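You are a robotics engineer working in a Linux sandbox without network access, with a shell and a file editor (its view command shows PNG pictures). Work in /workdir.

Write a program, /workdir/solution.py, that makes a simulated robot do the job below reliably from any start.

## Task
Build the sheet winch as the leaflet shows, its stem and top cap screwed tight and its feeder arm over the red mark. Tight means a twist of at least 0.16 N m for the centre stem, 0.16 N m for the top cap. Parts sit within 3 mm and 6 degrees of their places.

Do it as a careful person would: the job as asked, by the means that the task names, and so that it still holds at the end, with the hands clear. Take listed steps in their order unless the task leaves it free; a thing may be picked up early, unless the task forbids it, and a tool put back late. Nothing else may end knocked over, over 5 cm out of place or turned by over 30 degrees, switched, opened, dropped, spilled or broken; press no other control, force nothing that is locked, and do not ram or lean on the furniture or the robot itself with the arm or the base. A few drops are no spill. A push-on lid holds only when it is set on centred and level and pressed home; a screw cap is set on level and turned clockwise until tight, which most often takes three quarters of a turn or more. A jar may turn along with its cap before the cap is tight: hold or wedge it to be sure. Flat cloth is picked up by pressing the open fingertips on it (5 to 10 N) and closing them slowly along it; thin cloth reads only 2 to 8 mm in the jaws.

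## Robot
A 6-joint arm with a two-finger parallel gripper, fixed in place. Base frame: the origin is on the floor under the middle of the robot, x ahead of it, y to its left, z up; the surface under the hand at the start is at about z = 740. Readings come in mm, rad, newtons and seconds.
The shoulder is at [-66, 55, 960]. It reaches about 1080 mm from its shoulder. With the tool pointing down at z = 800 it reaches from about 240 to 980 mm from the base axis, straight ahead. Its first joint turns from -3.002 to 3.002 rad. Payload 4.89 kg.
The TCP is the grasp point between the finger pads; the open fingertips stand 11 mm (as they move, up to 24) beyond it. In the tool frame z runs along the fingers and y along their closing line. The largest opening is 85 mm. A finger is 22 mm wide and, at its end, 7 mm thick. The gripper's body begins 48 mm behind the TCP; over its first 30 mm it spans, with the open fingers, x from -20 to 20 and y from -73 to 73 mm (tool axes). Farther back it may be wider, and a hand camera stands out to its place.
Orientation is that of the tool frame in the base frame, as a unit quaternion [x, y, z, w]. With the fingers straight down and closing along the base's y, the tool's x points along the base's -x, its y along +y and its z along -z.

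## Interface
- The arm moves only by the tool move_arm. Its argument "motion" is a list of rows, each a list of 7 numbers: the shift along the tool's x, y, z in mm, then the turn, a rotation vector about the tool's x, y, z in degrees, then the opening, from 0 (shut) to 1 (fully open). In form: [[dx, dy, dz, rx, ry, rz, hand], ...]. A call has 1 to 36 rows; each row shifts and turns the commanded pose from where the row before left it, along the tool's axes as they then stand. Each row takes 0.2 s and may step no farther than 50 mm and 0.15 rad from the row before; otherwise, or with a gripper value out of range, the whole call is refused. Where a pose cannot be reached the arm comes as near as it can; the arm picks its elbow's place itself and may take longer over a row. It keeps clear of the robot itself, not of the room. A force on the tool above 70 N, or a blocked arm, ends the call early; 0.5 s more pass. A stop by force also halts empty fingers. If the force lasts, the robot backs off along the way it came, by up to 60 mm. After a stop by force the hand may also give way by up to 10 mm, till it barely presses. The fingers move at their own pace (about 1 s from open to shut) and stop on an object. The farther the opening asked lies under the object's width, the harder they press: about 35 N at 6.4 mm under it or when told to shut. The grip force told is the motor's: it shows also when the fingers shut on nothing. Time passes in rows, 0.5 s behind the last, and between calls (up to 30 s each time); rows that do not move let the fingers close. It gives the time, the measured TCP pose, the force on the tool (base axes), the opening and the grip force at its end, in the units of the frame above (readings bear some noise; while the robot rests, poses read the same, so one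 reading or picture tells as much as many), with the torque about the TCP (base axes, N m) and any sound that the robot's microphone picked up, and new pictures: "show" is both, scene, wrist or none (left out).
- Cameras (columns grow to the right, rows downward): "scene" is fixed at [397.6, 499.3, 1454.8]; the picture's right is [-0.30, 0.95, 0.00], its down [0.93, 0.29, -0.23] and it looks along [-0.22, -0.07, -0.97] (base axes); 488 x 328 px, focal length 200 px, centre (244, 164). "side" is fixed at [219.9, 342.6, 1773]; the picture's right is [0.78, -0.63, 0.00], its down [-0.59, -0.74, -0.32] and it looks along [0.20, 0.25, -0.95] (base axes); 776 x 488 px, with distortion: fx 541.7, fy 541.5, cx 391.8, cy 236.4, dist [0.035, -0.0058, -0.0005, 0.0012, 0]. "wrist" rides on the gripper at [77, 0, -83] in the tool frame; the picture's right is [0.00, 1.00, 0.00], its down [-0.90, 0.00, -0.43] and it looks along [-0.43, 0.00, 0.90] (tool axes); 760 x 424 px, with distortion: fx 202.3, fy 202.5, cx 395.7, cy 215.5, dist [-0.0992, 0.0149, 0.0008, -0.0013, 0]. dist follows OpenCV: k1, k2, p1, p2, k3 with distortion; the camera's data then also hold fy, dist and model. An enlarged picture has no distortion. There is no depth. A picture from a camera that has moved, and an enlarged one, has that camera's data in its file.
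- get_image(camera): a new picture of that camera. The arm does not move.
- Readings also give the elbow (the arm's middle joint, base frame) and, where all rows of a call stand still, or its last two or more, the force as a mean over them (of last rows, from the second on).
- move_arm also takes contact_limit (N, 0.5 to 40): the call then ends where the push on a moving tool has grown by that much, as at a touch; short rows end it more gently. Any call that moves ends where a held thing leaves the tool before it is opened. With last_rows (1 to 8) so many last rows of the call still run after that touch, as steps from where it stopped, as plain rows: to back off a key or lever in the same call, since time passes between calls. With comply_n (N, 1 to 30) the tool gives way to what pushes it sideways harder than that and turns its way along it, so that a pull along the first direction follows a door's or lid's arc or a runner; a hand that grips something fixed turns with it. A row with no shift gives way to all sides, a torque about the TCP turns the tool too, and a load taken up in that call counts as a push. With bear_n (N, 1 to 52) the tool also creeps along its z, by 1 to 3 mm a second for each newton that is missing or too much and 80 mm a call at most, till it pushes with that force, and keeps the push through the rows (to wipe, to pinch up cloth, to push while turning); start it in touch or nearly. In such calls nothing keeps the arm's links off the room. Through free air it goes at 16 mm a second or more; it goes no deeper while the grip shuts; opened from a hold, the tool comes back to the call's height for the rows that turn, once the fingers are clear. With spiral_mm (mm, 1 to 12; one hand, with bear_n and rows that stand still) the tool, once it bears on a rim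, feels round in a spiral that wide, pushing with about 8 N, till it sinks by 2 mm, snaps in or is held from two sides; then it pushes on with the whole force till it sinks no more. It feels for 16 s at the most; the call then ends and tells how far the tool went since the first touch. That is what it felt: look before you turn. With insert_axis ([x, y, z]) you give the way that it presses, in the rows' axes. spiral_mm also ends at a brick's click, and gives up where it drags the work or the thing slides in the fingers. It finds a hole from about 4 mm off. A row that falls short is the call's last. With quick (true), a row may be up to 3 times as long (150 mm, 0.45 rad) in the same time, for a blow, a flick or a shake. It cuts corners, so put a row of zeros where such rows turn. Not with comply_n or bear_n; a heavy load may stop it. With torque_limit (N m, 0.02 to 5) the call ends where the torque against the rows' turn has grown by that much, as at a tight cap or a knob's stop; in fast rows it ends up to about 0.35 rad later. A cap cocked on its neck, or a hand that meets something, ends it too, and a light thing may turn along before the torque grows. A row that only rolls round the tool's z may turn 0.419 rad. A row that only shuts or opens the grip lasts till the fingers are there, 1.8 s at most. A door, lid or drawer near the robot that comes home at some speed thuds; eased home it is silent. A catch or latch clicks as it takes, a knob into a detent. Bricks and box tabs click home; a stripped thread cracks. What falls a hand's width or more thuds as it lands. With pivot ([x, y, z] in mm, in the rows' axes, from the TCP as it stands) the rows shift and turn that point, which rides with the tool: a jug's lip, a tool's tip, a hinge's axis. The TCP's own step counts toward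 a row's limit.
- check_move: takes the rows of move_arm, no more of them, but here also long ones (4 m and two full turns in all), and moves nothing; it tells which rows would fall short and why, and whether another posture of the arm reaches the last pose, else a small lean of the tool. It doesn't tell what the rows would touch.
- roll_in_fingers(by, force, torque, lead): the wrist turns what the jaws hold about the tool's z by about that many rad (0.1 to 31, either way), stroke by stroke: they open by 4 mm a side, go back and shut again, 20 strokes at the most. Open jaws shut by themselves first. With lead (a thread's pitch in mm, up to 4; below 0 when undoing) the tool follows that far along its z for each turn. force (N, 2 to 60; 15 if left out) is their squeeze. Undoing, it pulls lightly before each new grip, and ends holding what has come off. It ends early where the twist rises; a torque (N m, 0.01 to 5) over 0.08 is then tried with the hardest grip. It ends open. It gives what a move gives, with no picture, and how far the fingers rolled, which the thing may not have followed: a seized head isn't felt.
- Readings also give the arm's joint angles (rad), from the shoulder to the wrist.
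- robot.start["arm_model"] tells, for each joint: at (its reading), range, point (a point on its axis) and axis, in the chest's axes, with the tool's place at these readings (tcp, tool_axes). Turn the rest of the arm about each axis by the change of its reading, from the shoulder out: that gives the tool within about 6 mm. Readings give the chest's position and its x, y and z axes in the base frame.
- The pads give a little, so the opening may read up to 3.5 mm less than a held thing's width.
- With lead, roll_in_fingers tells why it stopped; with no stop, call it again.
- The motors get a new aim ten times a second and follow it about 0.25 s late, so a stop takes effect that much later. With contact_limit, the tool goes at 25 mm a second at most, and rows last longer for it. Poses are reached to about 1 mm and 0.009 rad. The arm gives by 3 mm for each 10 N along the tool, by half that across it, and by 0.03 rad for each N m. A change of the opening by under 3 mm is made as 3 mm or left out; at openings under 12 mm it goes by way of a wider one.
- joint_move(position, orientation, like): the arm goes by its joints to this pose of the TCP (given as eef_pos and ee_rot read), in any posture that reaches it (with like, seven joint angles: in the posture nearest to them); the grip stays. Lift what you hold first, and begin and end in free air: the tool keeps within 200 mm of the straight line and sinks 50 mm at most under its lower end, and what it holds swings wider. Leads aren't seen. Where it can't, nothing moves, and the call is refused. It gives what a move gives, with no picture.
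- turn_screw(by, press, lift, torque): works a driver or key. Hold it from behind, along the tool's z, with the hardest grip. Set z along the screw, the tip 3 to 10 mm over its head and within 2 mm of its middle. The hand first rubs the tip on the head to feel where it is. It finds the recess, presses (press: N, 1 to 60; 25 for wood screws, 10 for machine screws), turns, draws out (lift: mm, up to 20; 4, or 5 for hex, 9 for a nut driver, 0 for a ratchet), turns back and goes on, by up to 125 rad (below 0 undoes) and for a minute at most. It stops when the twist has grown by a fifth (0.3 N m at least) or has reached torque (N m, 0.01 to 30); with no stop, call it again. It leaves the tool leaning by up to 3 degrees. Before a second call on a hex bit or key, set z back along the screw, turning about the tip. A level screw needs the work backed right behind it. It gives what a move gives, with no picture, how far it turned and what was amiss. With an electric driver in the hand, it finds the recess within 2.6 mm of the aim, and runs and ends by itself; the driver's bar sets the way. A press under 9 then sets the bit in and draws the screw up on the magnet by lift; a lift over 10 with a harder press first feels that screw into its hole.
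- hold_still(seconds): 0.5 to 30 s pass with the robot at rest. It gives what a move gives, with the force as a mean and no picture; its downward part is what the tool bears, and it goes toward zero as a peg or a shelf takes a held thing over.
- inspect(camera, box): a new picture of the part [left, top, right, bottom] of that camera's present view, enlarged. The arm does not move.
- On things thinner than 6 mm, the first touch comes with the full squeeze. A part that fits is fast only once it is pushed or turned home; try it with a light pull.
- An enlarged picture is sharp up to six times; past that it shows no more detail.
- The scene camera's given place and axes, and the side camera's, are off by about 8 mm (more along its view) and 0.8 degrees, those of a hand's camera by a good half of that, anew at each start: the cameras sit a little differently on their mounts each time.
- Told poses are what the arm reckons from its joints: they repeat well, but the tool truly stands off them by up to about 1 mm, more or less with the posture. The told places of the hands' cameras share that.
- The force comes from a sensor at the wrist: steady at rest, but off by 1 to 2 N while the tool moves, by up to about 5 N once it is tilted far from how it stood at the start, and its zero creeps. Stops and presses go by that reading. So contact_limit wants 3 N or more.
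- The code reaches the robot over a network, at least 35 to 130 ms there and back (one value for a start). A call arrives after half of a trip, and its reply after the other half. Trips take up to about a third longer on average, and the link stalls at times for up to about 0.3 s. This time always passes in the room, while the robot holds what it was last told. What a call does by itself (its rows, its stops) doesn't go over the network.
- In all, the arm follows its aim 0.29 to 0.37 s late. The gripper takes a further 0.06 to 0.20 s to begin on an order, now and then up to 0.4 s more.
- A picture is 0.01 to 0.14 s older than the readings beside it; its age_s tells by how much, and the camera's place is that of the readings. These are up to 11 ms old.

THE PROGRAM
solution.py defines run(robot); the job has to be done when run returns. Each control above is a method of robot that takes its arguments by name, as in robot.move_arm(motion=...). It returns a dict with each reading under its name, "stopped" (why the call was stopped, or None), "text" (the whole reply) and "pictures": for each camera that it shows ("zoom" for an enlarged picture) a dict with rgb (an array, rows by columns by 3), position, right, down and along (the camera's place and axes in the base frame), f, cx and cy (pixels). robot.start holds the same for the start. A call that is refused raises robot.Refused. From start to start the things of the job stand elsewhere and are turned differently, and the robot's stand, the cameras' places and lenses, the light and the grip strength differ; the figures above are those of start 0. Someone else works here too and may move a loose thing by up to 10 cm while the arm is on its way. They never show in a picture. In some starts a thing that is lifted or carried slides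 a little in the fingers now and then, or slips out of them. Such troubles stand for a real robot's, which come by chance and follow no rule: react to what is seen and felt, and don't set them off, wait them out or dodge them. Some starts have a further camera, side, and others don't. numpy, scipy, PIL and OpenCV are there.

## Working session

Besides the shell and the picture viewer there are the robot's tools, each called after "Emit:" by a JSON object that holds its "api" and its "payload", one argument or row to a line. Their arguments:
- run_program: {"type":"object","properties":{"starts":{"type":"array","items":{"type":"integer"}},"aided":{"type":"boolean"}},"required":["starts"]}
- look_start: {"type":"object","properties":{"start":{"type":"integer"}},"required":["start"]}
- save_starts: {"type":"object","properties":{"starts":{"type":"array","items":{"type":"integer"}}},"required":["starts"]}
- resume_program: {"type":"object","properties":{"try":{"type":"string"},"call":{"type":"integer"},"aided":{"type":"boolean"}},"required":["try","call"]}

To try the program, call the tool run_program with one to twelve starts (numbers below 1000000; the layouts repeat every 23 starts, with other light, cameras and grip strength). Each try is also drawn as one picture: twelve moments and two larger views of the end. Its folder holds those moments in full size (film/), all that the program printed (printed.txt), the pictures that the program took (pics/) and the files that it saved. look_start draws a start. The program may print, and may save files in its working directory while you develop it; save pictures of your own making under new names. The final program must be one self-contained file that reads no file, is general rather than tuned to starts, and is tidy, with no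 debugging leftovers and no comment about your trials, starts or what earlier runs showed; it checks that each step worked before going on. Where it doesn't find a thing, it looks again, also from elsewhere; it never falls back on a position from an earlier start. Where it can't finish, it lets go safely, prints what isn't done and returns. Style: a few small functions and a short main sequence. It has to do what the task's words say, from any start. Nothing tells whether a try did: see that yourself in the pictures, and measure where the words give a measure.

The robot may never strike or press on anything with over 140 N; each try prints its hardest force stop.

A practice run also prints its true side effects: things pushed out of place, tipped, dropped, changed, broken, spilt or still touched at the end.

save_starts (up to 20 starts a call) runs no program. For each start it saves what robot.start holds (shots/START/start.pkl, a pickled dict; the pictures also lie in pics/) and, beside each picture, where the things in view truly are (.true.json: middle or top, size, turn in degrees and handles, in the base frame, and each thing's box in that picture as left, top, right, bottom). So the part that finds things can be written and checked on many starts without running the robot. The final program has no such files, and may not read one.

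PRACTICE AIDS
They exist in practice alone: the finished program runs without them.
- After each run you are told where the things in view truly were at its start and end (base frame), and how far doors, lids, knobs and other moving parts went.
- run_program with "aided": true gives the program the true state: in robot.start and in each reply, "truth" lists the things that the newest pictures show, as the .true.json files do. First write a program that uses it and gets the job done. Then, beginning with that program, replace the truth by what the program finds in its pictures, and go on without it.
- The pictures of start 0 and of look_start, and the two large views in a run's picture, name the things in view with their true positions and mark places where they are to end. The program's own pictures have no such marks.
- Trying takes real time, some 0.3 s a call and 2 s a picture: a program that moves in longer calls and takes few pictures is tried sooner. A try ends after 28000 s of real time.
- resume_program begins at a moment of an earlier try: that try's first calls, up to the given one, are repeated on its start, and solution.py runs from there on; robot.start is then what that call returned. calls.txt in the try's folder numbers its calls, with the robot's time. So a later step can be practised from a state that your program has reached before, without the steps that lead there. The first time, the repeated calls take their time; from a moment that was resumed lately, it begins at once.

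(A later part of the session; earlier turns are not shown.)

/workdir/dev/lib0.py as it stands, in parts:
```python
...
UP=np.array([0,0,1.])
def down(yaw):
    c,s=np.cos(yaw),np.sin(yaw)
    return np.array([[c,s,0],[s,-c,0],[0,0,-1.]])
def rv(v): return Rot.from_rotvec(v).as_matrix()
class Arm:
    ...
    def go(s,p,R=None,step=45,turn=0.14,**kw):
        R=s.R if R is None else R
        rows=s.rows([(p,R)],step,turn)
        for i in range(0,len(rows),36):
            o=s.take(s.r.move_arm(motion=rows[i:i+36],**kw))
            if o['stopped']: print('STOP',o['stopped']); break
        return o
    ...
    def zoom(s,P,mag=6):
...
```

Emit:
{"api": "run_program", "payload": {
  "starts": [0],
  "aided": true
}}

```text
start 0: the program ran to its end; ended at 56 s after 52 calls; force stops 0; side effects: none; picture: runs/003_start0/film.png
truly, at the start (base frame, mm): gear pin middle [430.0, 892.0, 754.0], turned -103.0 degrees; winch gear middle [230.0, 557.0, 747.0], turned -134.0 degrees; gear pin middle [352.0, 534.0, 754.0], turned 144.0 degrees; winch gear middle [322.0, 776.0, 747.0], turned -45.0 degrees; main shaft middle [266.0, 921.0, 807.0], turned -36.0 degrees; drum washer middle [243.0, 729.0, 756.0], turned -36.0 degrees; roller bearing middle [179.0, 837.0, 750.0], turned -171.0 degrees; roller bearing middle [191.0, 621.0, 750.0], turned 74.0 degrees; bearing spacer middle [96.0, 905.0, 746.0], turned 125.0 degrees; ribbed drum middle [615.0, 323.0, 795.0], turned -33.0 degrees; lower jaw middle [501.0, 470.0, 744.0], turned -175.0 degrees; stripper ring middle [644.0, 524.0, 743.0], turned -140.0 degrees; upper jaw middle [481.0, 818.0, 745.0], turned -38.0 degrees; feeder arm middle [379.0, 400.0, 744.0], turned 132.0 degrees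; centre stem middle [245.0, 812.0, 760.0], turned 145.0 degrees; top cap middle [310.0, 495.0, 749.0], turned -178.0 degrees
truly, at the end (base frame, mm): gear pin middle [430.0, 892.0, 754.0], turned -103.0 degrees; winch gear middle [230.0, 557.0, 747.0], turned -134.0 degrees; gear pin middle [352.0, 534.0, 754.0], turned 144.0 degrees; winch gear middle [322.0, 776.0, 747.0], turned -45.0 degrees; main shaft middle [266.0, 921.0, 807.0], turned -36.0 degrees; drum washer middle [243.0, 729.0, 756.0], turned -36.0 degrees; roller bearing middle [179.0, 837.0, 750.0], turned -171.0 degrees; roller bearing middle [191.0, 621.0, 750.0], turned 74.0 degrees; bearing spacer middle [96.0, 905.0, 746.0], turned 125.0 degrees; ribbed drum middle [550.0, 347.0, 795.0], turned -31.0 degrees; lower jaw middle [501.0, 470.0, 744.0], turned -175.0 degrees; stripper ring middle [644.0, 524.0, 743.0], turned -140.0 degrees; upper jaw middle [481.0, 818.0, 745.0], turned -38.0 degrees; feeder arm middle [379.0, 400.0, 744.0], turned 132.0 degrees; centre stem middle [245.0, 812.0, 760.0], turned 145.0 degrees; top cap middle [310.0, 495.0, 749.0], turned -178.0 degrees
6   0.   -58.15] [0.934, 0.496, 0.0, 1.403, 1.901, 1.566, 3.061]
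base [ 50.3 -49.9 -34.2] [  0.36   0.   -58.31] [0.934, 0.496, 0.0, 1.403, 1.899, 1.566, 3.06]
base [ 0.3 -0.6  0.1] [ 0.23 -0.11  0.11] [0.867, 0.766, 0.0, 1.112, 1.876, 1.574, 0.869]
base [ 0.1 -0.4 -0.8] [ 0.23  0.23 -0.34] [0.866, 0.716, 0.0, 0.956, 1.667, 1.571, 0.86]
base [0.4 1.1 1.2] [0.   0.   0.16] [1.004, 0.86, 0.0, 0.939, 1.799, 1.571, -0.564]
base [ 0.1 -0.4  0.1] [-0.   -0.16  0.16] [1.004, 0.819, 0.0, 0.775, 1.593, 1.569, -0.564]
time: 21.4
eef_pos: [378.1, 748.6, 1000.1]
ee_rot: [-0.706, 0.708, 0.001, 0.001]
ft_force: [-0.5, 0.2, 0.2]
wrist_torque: [0.01, -0.07, 0.01]
gripper_width: 85.2
grip_force: 0.1
joint angles: [1.004, 0.819, 0.0, 0.775, 1.593, 1.569, -0.564]
elbow: [221.0, 265.1, 1251.0]
joints allow a turn about the tool's z of: [3.491, -2.443]
chest position: [0.1, 0.1, 960.1]
chest axes: [[1.0, 0.0, 0.0], [0.0, 1.0, 0.0], [0.0, 0.0, 1.0]]
gear pin [ -65.  -136.4   62.2] [ -0.2   -0.62 -23.5 ] [1.014, 1.215, 0.0, 0.096, 1.321, 1.566, -0.339]
winch gear [ 0.7 -0.2  0.8] [0.31 0.16 0.1 ] [1.031, 0.485, 0.0, 1.585, 2.068, 1.576, 0.089]
gear pin [ 0.1  0.  -0.6] [-0.31  0.1  -0.  ] [0.857, 0.548, 0.0, 1.487, 2.035, 1.566, -0.086]
winch gear [-0.5  0.4 -0.4] [-0.21  0.15 -0.  ] [1.068, 1.171, 0.0, 0.346, 1.515, 1.567, 0.126]
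main shaft [  47.8 -127.6  -12.9] [ 0.21 -0.41 -0.  ] [1.087, 1.325, 0.0, 0.028, 1.36, 1.576, 0.145]
drum washer [ 0.3 -0.4 -0.9] [-0.2  -0.36 -0.  ] [1.126, 0.883, 0.0, 0.906, 1.794, 1.569, 0.183]
roller bearing [  4.7 -10.5  -0.6] [-0.1  0.2 -0. ] [1.234, 1.325, 0.0, 0.033, 1.354, 1.569, 0.291]
roller bearing [ 0.4 -0.1  0.6] [-0.    0.26 -0.  ] [1.126, 0.593, 0.0, 1.41, 2.0, 1.569, 0.185]
bearing spacer [ 21.1 -66.6  -0.3] [ 0.05 -0.36 -0.  ] [1.311, 1.318, 0.0, 0.049, 1.372, 1.574, 0.368]
ribbed drum [0.8 0.4 0.5] [-0.1  -0.31  0.1 ] [0.38, 0.595, 0.0, 1.368, 1.969, 1.567, -0.56]
lower jaw [-1.1 -0.3 -0.3] [ 0.15  0.21 -0.  ] [0.644, 0.627, 0.0, 1.356, 1.979, 1.573, -0.297]
stripper ring [-0.4  0.5 -0.5] [-0.16  0.31 -0.  ] [0.595, 1.014, 0.0, 0.653, 1.66, 1.571, -0.347]
upper jaw [  88.7 -162.7   -0.4] [ 0.06 -0.61 -0.41] [0.763, 1.299, 0.0, 0.089, 1.398, 1.569, -0.187]
feeder arm [-0.9  0.1  1.7] [-0.1  -0.05  0.1 ] [0.674, 0.342, 0.0, 1.799, 2.142, 1.569, -0.267]
centre stem [ 0.2 -0.2 -2.1] [0.1  0.31 0.1 ] [1.164, 1.321, 0.0, 0.042, 1.358, 1.573, 0.225]
top cap [0.4 0.4 0.6] [-0.21  0.15  0.1 ] [0.867, 0.435, 0.0, 1.665, 2.098, 1.567, -0.073]
```

```bash
cd /workdir; ls runs; cat runs/003*/printed.txt; ls runs/003*/ runs/003*/pics
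```

```text
002_start0
003_start0
base [ 0.6 -0.8 -1.1] [ 0.11  0.11 -0.  ] [0.866, 0.766, 0.0, 1.114, 1.878, 1.571, 0.866]
base [-0.8 -0.1  0.4] [-0.11 -0.11 -0.  ] [0.867, 0.71, 0.0, 0.963, 1.676, 1.571, 0.867]
base [0.  0.6 0.6] [-0.16  0.    0.16] [0.881, 0.525, 0.0, 1.522, 2.047, 1.573, 2.456]
base [ 0.1 -0.6  0.8] [-0.16  0.    0.16] [0.88, 0.443, 0.0, 1.391, 1.834, 1.573, 2.452]
base [ 50.2 -49.9  60.8] [  0.36   0.   -58.15] [0.934, 0.496, 0.0, 1.403, 1.901, 1.566, 3.061]
base [ 50.3 -49.9 -34.2] [  0.36   0.   -58.31] [0.934, 0.496, 0.0, 1.403, 1.899, 1.566, 3.06]
base [ 0.3 -0.6  0.1] [ 0.23 -0.11  0.11] [0.867, 0.766, 0.0, 1.112, 1.876, 1.574, 0.869]
base [ 0.1 -0.4 -0.8] [ 0.23  0.23 -0.34] [0.866, 0.716, 0.0, 0.956, 1.667, 1.571, 0.86]
base [0.4 1.1 1.2] [0.   0.   0.16] [1.004, 0.86, 0.0, 0.939, 1.799, 1.571, -0.564]
base [ 0.1 -0.4  0.1] [-0.   -0.16  0.16] [1.004, 0.819, 0.0, 0.775, 1.593, 1.569, -0.564]
time: 21.4
eef_pos: [378.1, 748.6, 1000.1]
ee_rot: [-0.706, 0.708, 0.001, 0.001]
ft_force: [-0.5, 0.2, 0.2]
wrist_torque: [0.01, -0.07, 0.01]
gripper_width: 85.2
grip_force: 0.1
joint angles: [1.004, 0.819, 0.0, 0.775, 1.593, 1.569, -0.564]
elbow: [221.0, 265.1, 1251.0]
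joints allow a turn about the tool's z of: [3.491, -2.443]
chest position: [0.1, 0.1, 960.1]
chest axes: [[1.0, 0.0, 0.0], [0.0, 1.0, 0.0], [0.0, 0.0, 1.0]]
gear pin [ -65.  -136.4   62.2] [ -0.2   -0.62 -23.5 ] [1.014, 1.215, 0.0, 0.096, 1.321, 1.566, -0.339]
winch gear [ 0.7 -0.2  0.8] [0.31 0.16 0.1 ] [1.031, 0.485, 0.0, 1.585, 2.068, 1.576, 0.089]
gear pin [ 0.1  0.  -0.6] [-0.31  0.1  -0.  ] [0.857, 0.548, 0.0, 1.487, 2.035, 1.566, -0.086]
winch gear [-0.5  0.4 -0.4] [-0.21  0.15 -0.  ] [1.068, 1.171, 0.0, 0.346, 1.515, 1.567, 0.126]
main shaft [  47.8 -127.6  -12.9] [ 0.21 -0.41 -0.  ] [1.087, 1.325, 0.0, 0.028, 1.36, 1.576, 0.145]
drum washer [ 0.3 -0.4 -0.9] [-0.2  -0.36 -0.  ] [1.126, 0.883, 0.0, 0.906, 1.794, 1.569, 0.183]
roller bearing [  4.7 -10.5  -0.6] [-0.1  0.2 -0. ] [1.234, 1.325, 0.0, 0.033, 1.354, 1.569, 0.291]
roller bearing [ 0.4 -0.1  0.6] [-0.    0.26 -0.  ] [1.126, 0.593, 0.0, 1.41, 2.0, 1.569, 0.185]
bearing spacer [ 21.1 -66.6  -0.3] [ 0.05 -0.36 -0.  ] [1.311, 1.318, 0.0, 0.049, 1.372, 1.574, 0.368]
ribbed drum [0.8 0.4 0.5] [-0.1  -0.31  0.1 ] [0.38, 0.595, 0.0, 1.368, 1.969, 1.567, -0.56]
lower jaw [-1.1 -0.3 -0.3] [ 0.15  0.21 -0.  ] [0.644, 0.627, 0.0, 1.356, 1.979, 1.573, -0.297]
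stripper ring [-0.4  0.5 -0.5] [-0.16  0.31 -0.  ] [0.595, 1.014, 0.0, 0.653, 1.66, 1.571, -0.347]
upper jaw [  88.7 -162.7   -0.4] [ 0.06 -0.61 -0.41] [0.763, 1.299, 0.0, 0.089, 1.398, 1.569, -0.187]
feeder arm [-0.9  0.1  1.7] [-0.1  -0.05  0.1 ] [0.674, 0.342, 0.0, 1.799, 2.142, 1.569, -0.267]
centre stem [ 0.2 -0.2 -2.1] [0.1  0.31 0.1 ] [1.164, 1.321, 0.0, 0.042, 1.358, 1.573, 0.225]
top cap [0.4 0.4 0.6] [-0.21  0.15  0.1 ] [0.867, 0.435, 0.0, 1.665, 2.098, 1.567, -0.073]
runs/003_start0/:
calls.txt
film
film.png
log.pkl
pics
printed.txt
solution.py

runs/003_start0/pics:
000_scene.json
000_scene.png
000_side.json
000_side.png
000_wrist.json
000_wrist.png
002_zoom.json
002_zoom.png
004_zoom.json
004_zoom.png
007_zoom.json
007_zoom.png
009_zoom.json
009_zoom.png
011_zoom.json
011_zoom.png
013_zoom.json
013_zoom.png
016_zoom.json
016_zoom.png
018_zoom.json
018_zoom.png
020_zoom.json
020_zoom.png
023_zoom.json
023_zoom.png
025_zoom.json
025_zoom.png
027_zoom.json
027_zoom.png
030_zoom.json
030_zoom.png
032_zoom.json
032_zoom.png
034_zoom.json
034_zoom.png
036_zoom.json
036_zoom.png
039_zoom.json
039_zoom.png
041_zoom.json
041_zoom.png
044_zoom.json
044_zoom.png
046_zoom.json
046_zoom.png
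049_zoom.json
049_zoom.png
051_zoom.json
051_zoom.png
053_zoom.json
053_zoom.png
056_zoom.json
056_zoom.png
058_zoom.json
058_zoom.png
061_zoom.json
061_zoom.png
```

```bash
cd /workdir; cat > dev/mont.py <<'EOF'
import sys,cv2,numpy as np
def mont(ims,cols,out,scale=1):
    ims=[cv2.imread(i) if isinstance(i,str) else i for i in ims]
    h=max(i.shape[0] for i in ims); w=max(i.shape[1] for i in ims)
    ims=[cv2.copyMakeBorder(i,0,h-i.shape[0],0,w-i.shape[1],cv2.BORDER_CONSTANT) for i in ims]
    while len(ims)%cols: ims.append(np.zeros_like(ims[0]))
    m=np.vstack([np.hstack(ims[i:i+cols]) for i in range(0,len(ims),cols)])
    if scale!=1: m=cv2.resize(m,None,fx=scale,fy=scale,interpolation=cv2.INTER_AREA)
    cv2.imwrite(out,m)
if __name__=='__main__':
    mont(sys.argv[4:],int(sys.argv[2]),sys.argv[1],float(sys.argv[3]))
EOF
P=runs/003_start0/pics; python3 dev/mont.py pics/m.png 2 1 $P/{002,007,027,036,044,046,056,058}_zoom.png
```

```text
(no output)
```

View /workdir/pics/m.png

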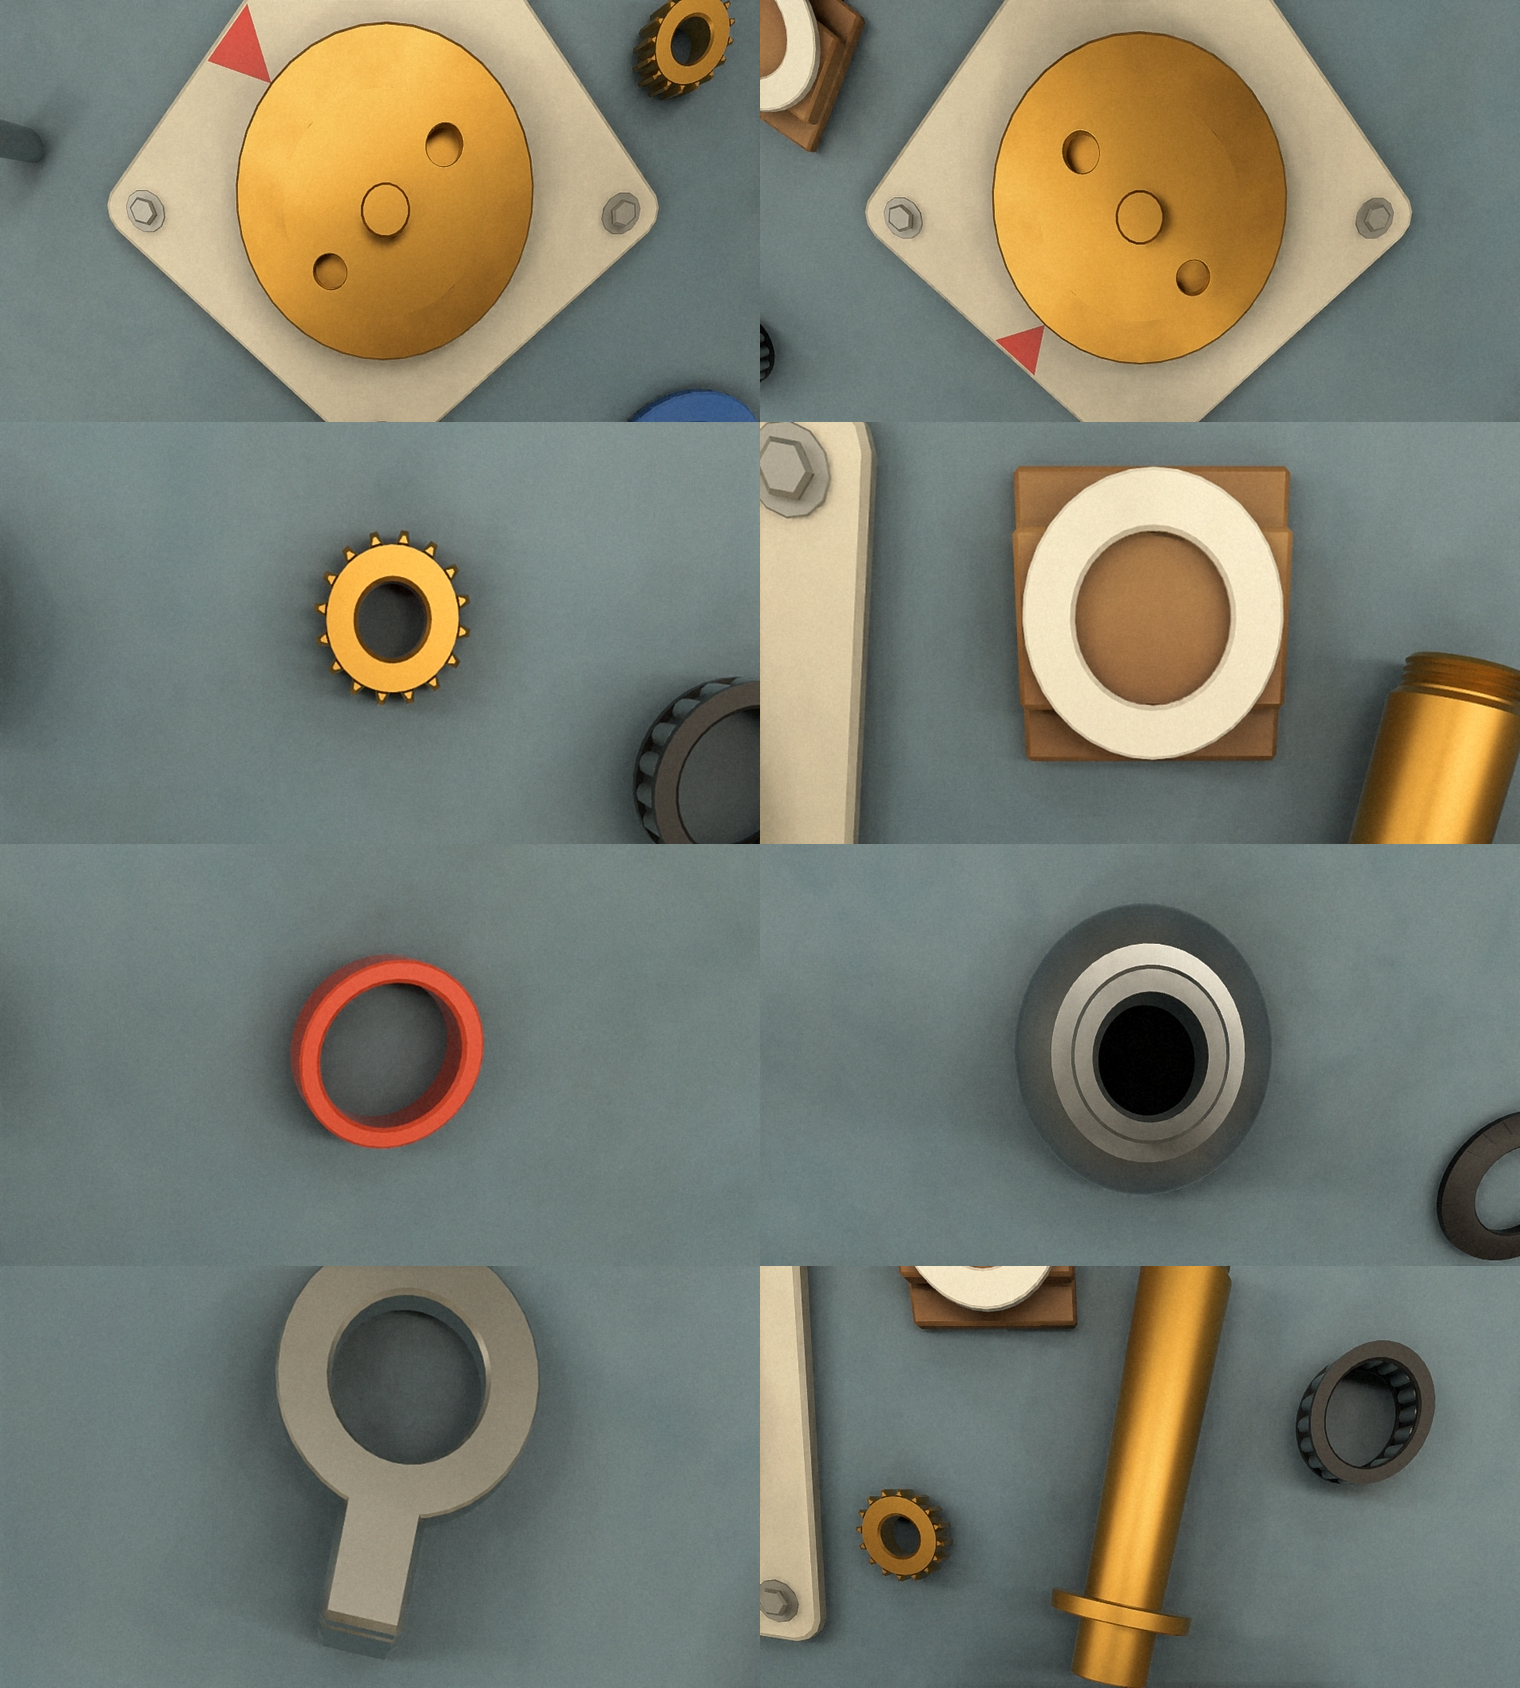

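```bash
cd /workdir; cat > dev/e2.py <<'EOF'
def run(robot):
    a=Arm(robot); T={t['name']:t for t in robot.start['truth']}
    log=[]
    def look(P,az,el,dist,mag=4,tag='',P2=None):
        # camera looks at P from azimuth az (direction of view), el below horizon
        d=np.array([np.cos(az)*np.cos(el),np.sin(az)*np.cos(el),-np.sin(el)])
        h=np.array([np.cos(az),np.sin(az),0])
        tilt=max(0,np.pi/2-el-np.radians(25.5))
        R=rv(np.cross(-UP,h)*tilt)@down(az+np.pi)
        p=np.array(P)-d*dist-R@np.array([77,0,-83.])
        print(tag,np.round(p))
        a.go([a.p[0],a.p[1],max(a.p[2],910)]); a.go([p[0],p[1],max(910,p[2])],R)
        o=a.go(p,R); print(tag,np.round(a.p-p,1),np.round(np.degrees(Rot.from_matrix(R.T@a.R).as_rotvec()),2),o['joint angles'])
        for Q in [P]+(P2 or []):
            z=a.zoom(Q,mag); log.append((tag,a.p,a.R,z))
    r=np.radians
    look([310,495,749],r(60),r(30),230,6,'cap')
    look([379,400,749],r(-40),r(30),230,5,'feeder')
    look([379,400,749],r(132),r(30),230,5,'feeder')
    look([501,470,745],r(40),r(25),250,5,'ljaw',[[644,524,745]])
    look([615,323,795],r(-10),r(15),280,3,'drum')
    look([378,672,755],r(50),r(25),260,4,'base')
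    look([245,812,760],r(110),r(40),260,3,'stem',[[266,921,807],[243,729,756]])
    look([191,621,750],r(80),r(25),250,6,'bearing')
    look([230,557,750],r(80),r(25),250,6,'gear')
    look([352,534,754],r(80),r(25),250,6,'pin')
    look([600,930,860],r(54),r(25),400,2,'leaf',[[520,1000,900],[680,880,900],[500,960,800],[660,850,800]])
    pickle.dump(log,open('log.pkl','wb'))
EOF
cat dev/lib0.py dev/e2.py > solution.py; P=runs/003_start0/pics; python3 dev/mont.py pics/m.png 2 1 $P/{030,034,041,049,051,053,061,039}_zoom.png
```

```text
(no output)
```

View /workdir/pics/m.png

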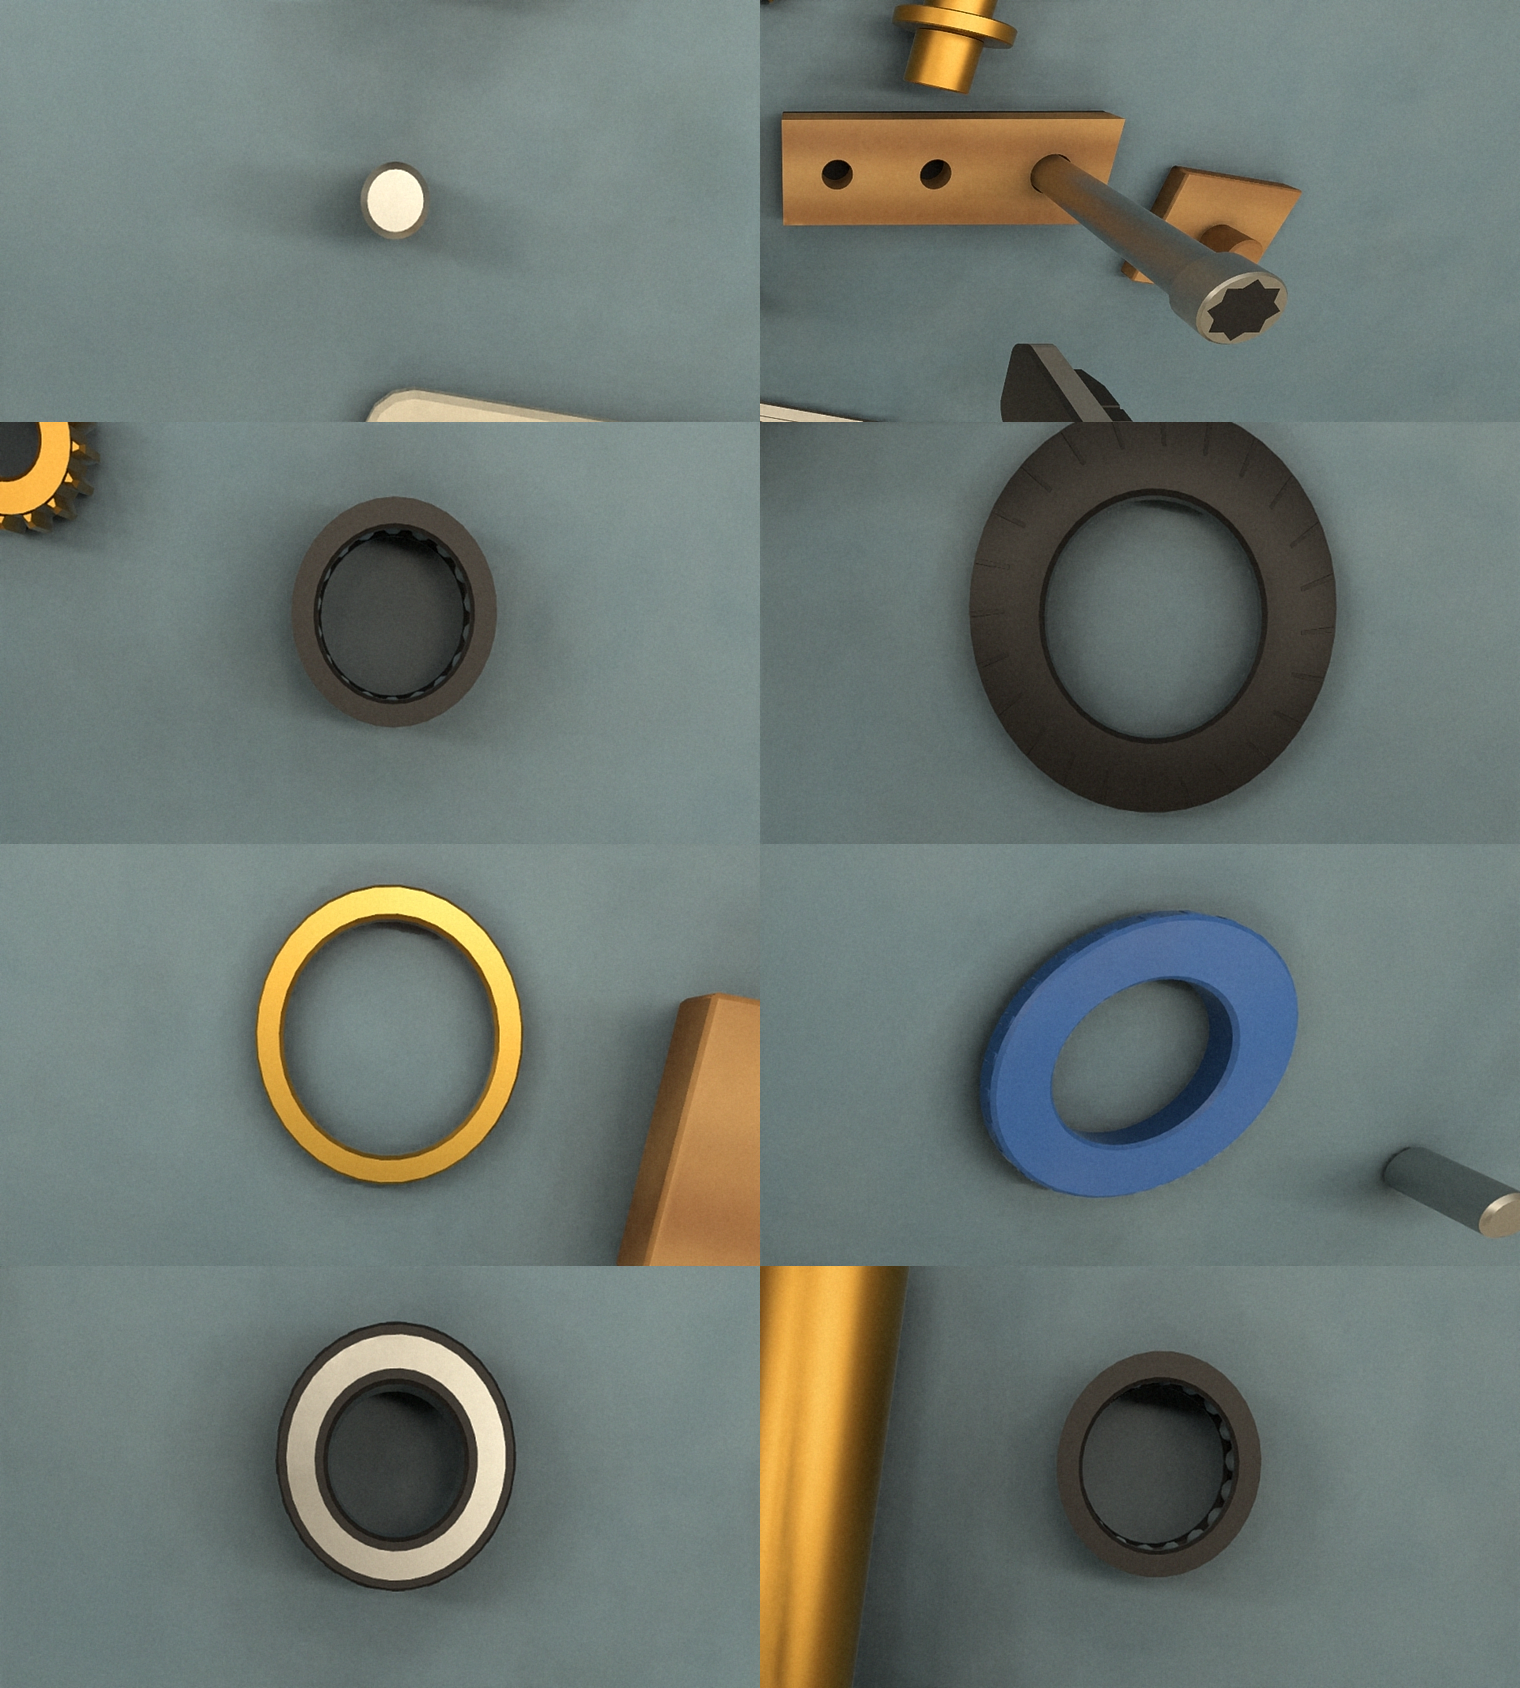

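Emit:
{"api": "run_program", "payload": {
  "starts": [0],
  "aided": true
}}

```text
start 0: the program ran to its end; ended at 53 s after 51 calls; force stops 0; side effects: none; picture: runs/004_start0/film.png
truly, at the start (base frame, mm): gear pin middle [430.0, 892.0, 754.0], turned -103.0 degrees; winch gear middle [230.0, 557.0, 747.0], turned -134.0 degrees; gear pin middle [352.0, 534.0, 754.0], turned 144.0 degrees; winch gear middle [322.0, 776.0, 747.0], turned -45.0 degrees; main shaft middle [266.0, 921.0, 807.0], turned -36.0 degrees; drum washer middle [243.0, 729.0, 756.0], turned -36.0 degrees; roller bearing middle [179.0, 837.0, 750.0], turned -171.0 degrees; roller bearing middle [191.0, 621.0, 750.0], turned 74.0 degrees; bearing spacer middle [96.0, 905.0, 746.0], turned 125.0 degrees; ribbed drum middle [615.0, 323.0, 795.0], turned -33.0 degrees; lower jaw middle [501.0, 470.0, 744.0], turned -175.0 degrees; stripper ring middle [644.0, 524.0, 743.0], turned -140.0 degrees; upper jaw middle [481.0, 818.0, 745.0], turned -38.0 degrees; feeder arm middle [379.0, 400.0, 744.0], turned 132.0 degrees; centre stem middle [245.0, 812.0, 760.0], turned 145.0 degrees; top cap middle [310.0, 495.0, 749.0], turned -178.0 degrees
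truly, at the end (base frame, mm): gear pin middle [430.0, 892.0, 754.0], turned -103.0 degrees; winch gear middle [230.0, 557.0, 747.0], turned -134.0 degrees; gear pin middle [352.0, 534.0, 754.0], turned 144.0 degrees; winch gear middle [322.0, 776.0, 747.0], turned -45.0 degrees; main shaft middle [266.0, 921.0, 807.0], turned -36.0 degrees; drum washer middle [243.0, 729.0, 756.0], turned -36.0 degrees; roller bearing middle [179.0, 837.0, 750.0], turned -171.0 degrees; roller bearing middle [191.0, 621.0, 750.0], turned 74.0 degrees; bearing spacer middle [96.0, 905.0, 746.0], turned 125.0 degrees; ribbed drum middle [615.0, 323.0, 795.0], turned -33.0 degrees; lower jaw middle [501.0, 470.0, 744.0], turned -175.0 degrees; stripper ring middle [644.0, 524.0, 743.0], turned -140.0 degrees; upper jaw middle [481.0, 818.0, 745.0], turned -38.0 degrees; feeder arm middle [379.0, 400.0, 744.0], turned 132.0 degrees; centre stem middle [245.0, 812.0, 760.0], turned 145.0 degrees; top cap middle [310.0, 495.0, 749.0], turned -178.0 degrees
cap [266. 418. 839.]
cap [-0.3 -0.1 -0.5] [-0.27 -0.02 -0.14] [0.719, 0.304, 0.0, 2.608, 3.487, 1.384, -0.274]
feeder [311. 457. 839.]
feeder [0.4 0.6 0.4] [-0.08 -0.22  0.2 ] [1.07, 0.454, 0.0, 1.951, 2.271, 2.162, 1.813]
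feeder [438. 334. 839.]
feeder [ 0.3 -0.7 -0.2] [-0.28  0.29  0.23] [0.202, 0.351, 0.0, 2.04, 2.056, 1.066, -2.187]
ljaw [413. 396. 836.]
ljaw [-0.3 -0.6 -0.6] [0.04 0.19 0.11] [0.541, 0.459, 0.0, 2.454, 3.592, 1.471, -0.12]
drum [460. 350. 872.]
drum [-0.1  0.5 -0.3] [ 0.14 -0.14 -0.08] [0.745, 0.483, 0.0, 2.29, 3.391, 2.224, 0.703]
base [299. 577. 850.]
base [ 0.1 -0.  -0. ] [-0.13  0.02 -0.25] [0.991, 0.529, 0.0, 2.166, 3.381, 1.644, 0.087]
stem [277. 723. 884.]
stem [ 0.2  0.1 -0.3] [-0.22  0.1  -0.2 ] [0.99, 0.625, 0.0, 1.562, 2.45, 1.23, -0.888]
bearing [171. 508. 841.]
bearing [ 0.1  0.  -0.3] [ 0.11  0.07 -0.04] [0.965, 0.414, 0.0, 2.494, 3.55, 1.304, -0.342]
gear [210. 444. 841.]
gear [-0.6 -0.2  0.7] [ 0.03  0.   -0.01] [0.737, 0.34, 0.0, 2.642, 3.56, 1.169, -0.539]
pin [332. 421. 845.]
pin [-0.3  0.3  0.6] [ 0.32 -0.14 -0.37] [0.459, 0.326, 0.0, 2.525, 3.313, 1.033, -0.812]
leaf [ 453.  727. 1014.]
leaf [ 0.8  0.1 -0.2] [ 0.06  0.2  -0.08] [0.906, 0.585, 0.0, 1.452, 2.723, 1.552, -0.028]
```

```bash
cd /workdir; F=(runs/004_start0/pics/*_zoom.png); echo ${#F[@]}; python3 dev/mont.py pics/m.png 2 1 ${F[@]:0:10};  python3 dev/mont.py pics/m1.png 2 1 ${F[@]:10:8}
```

```text
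18
```

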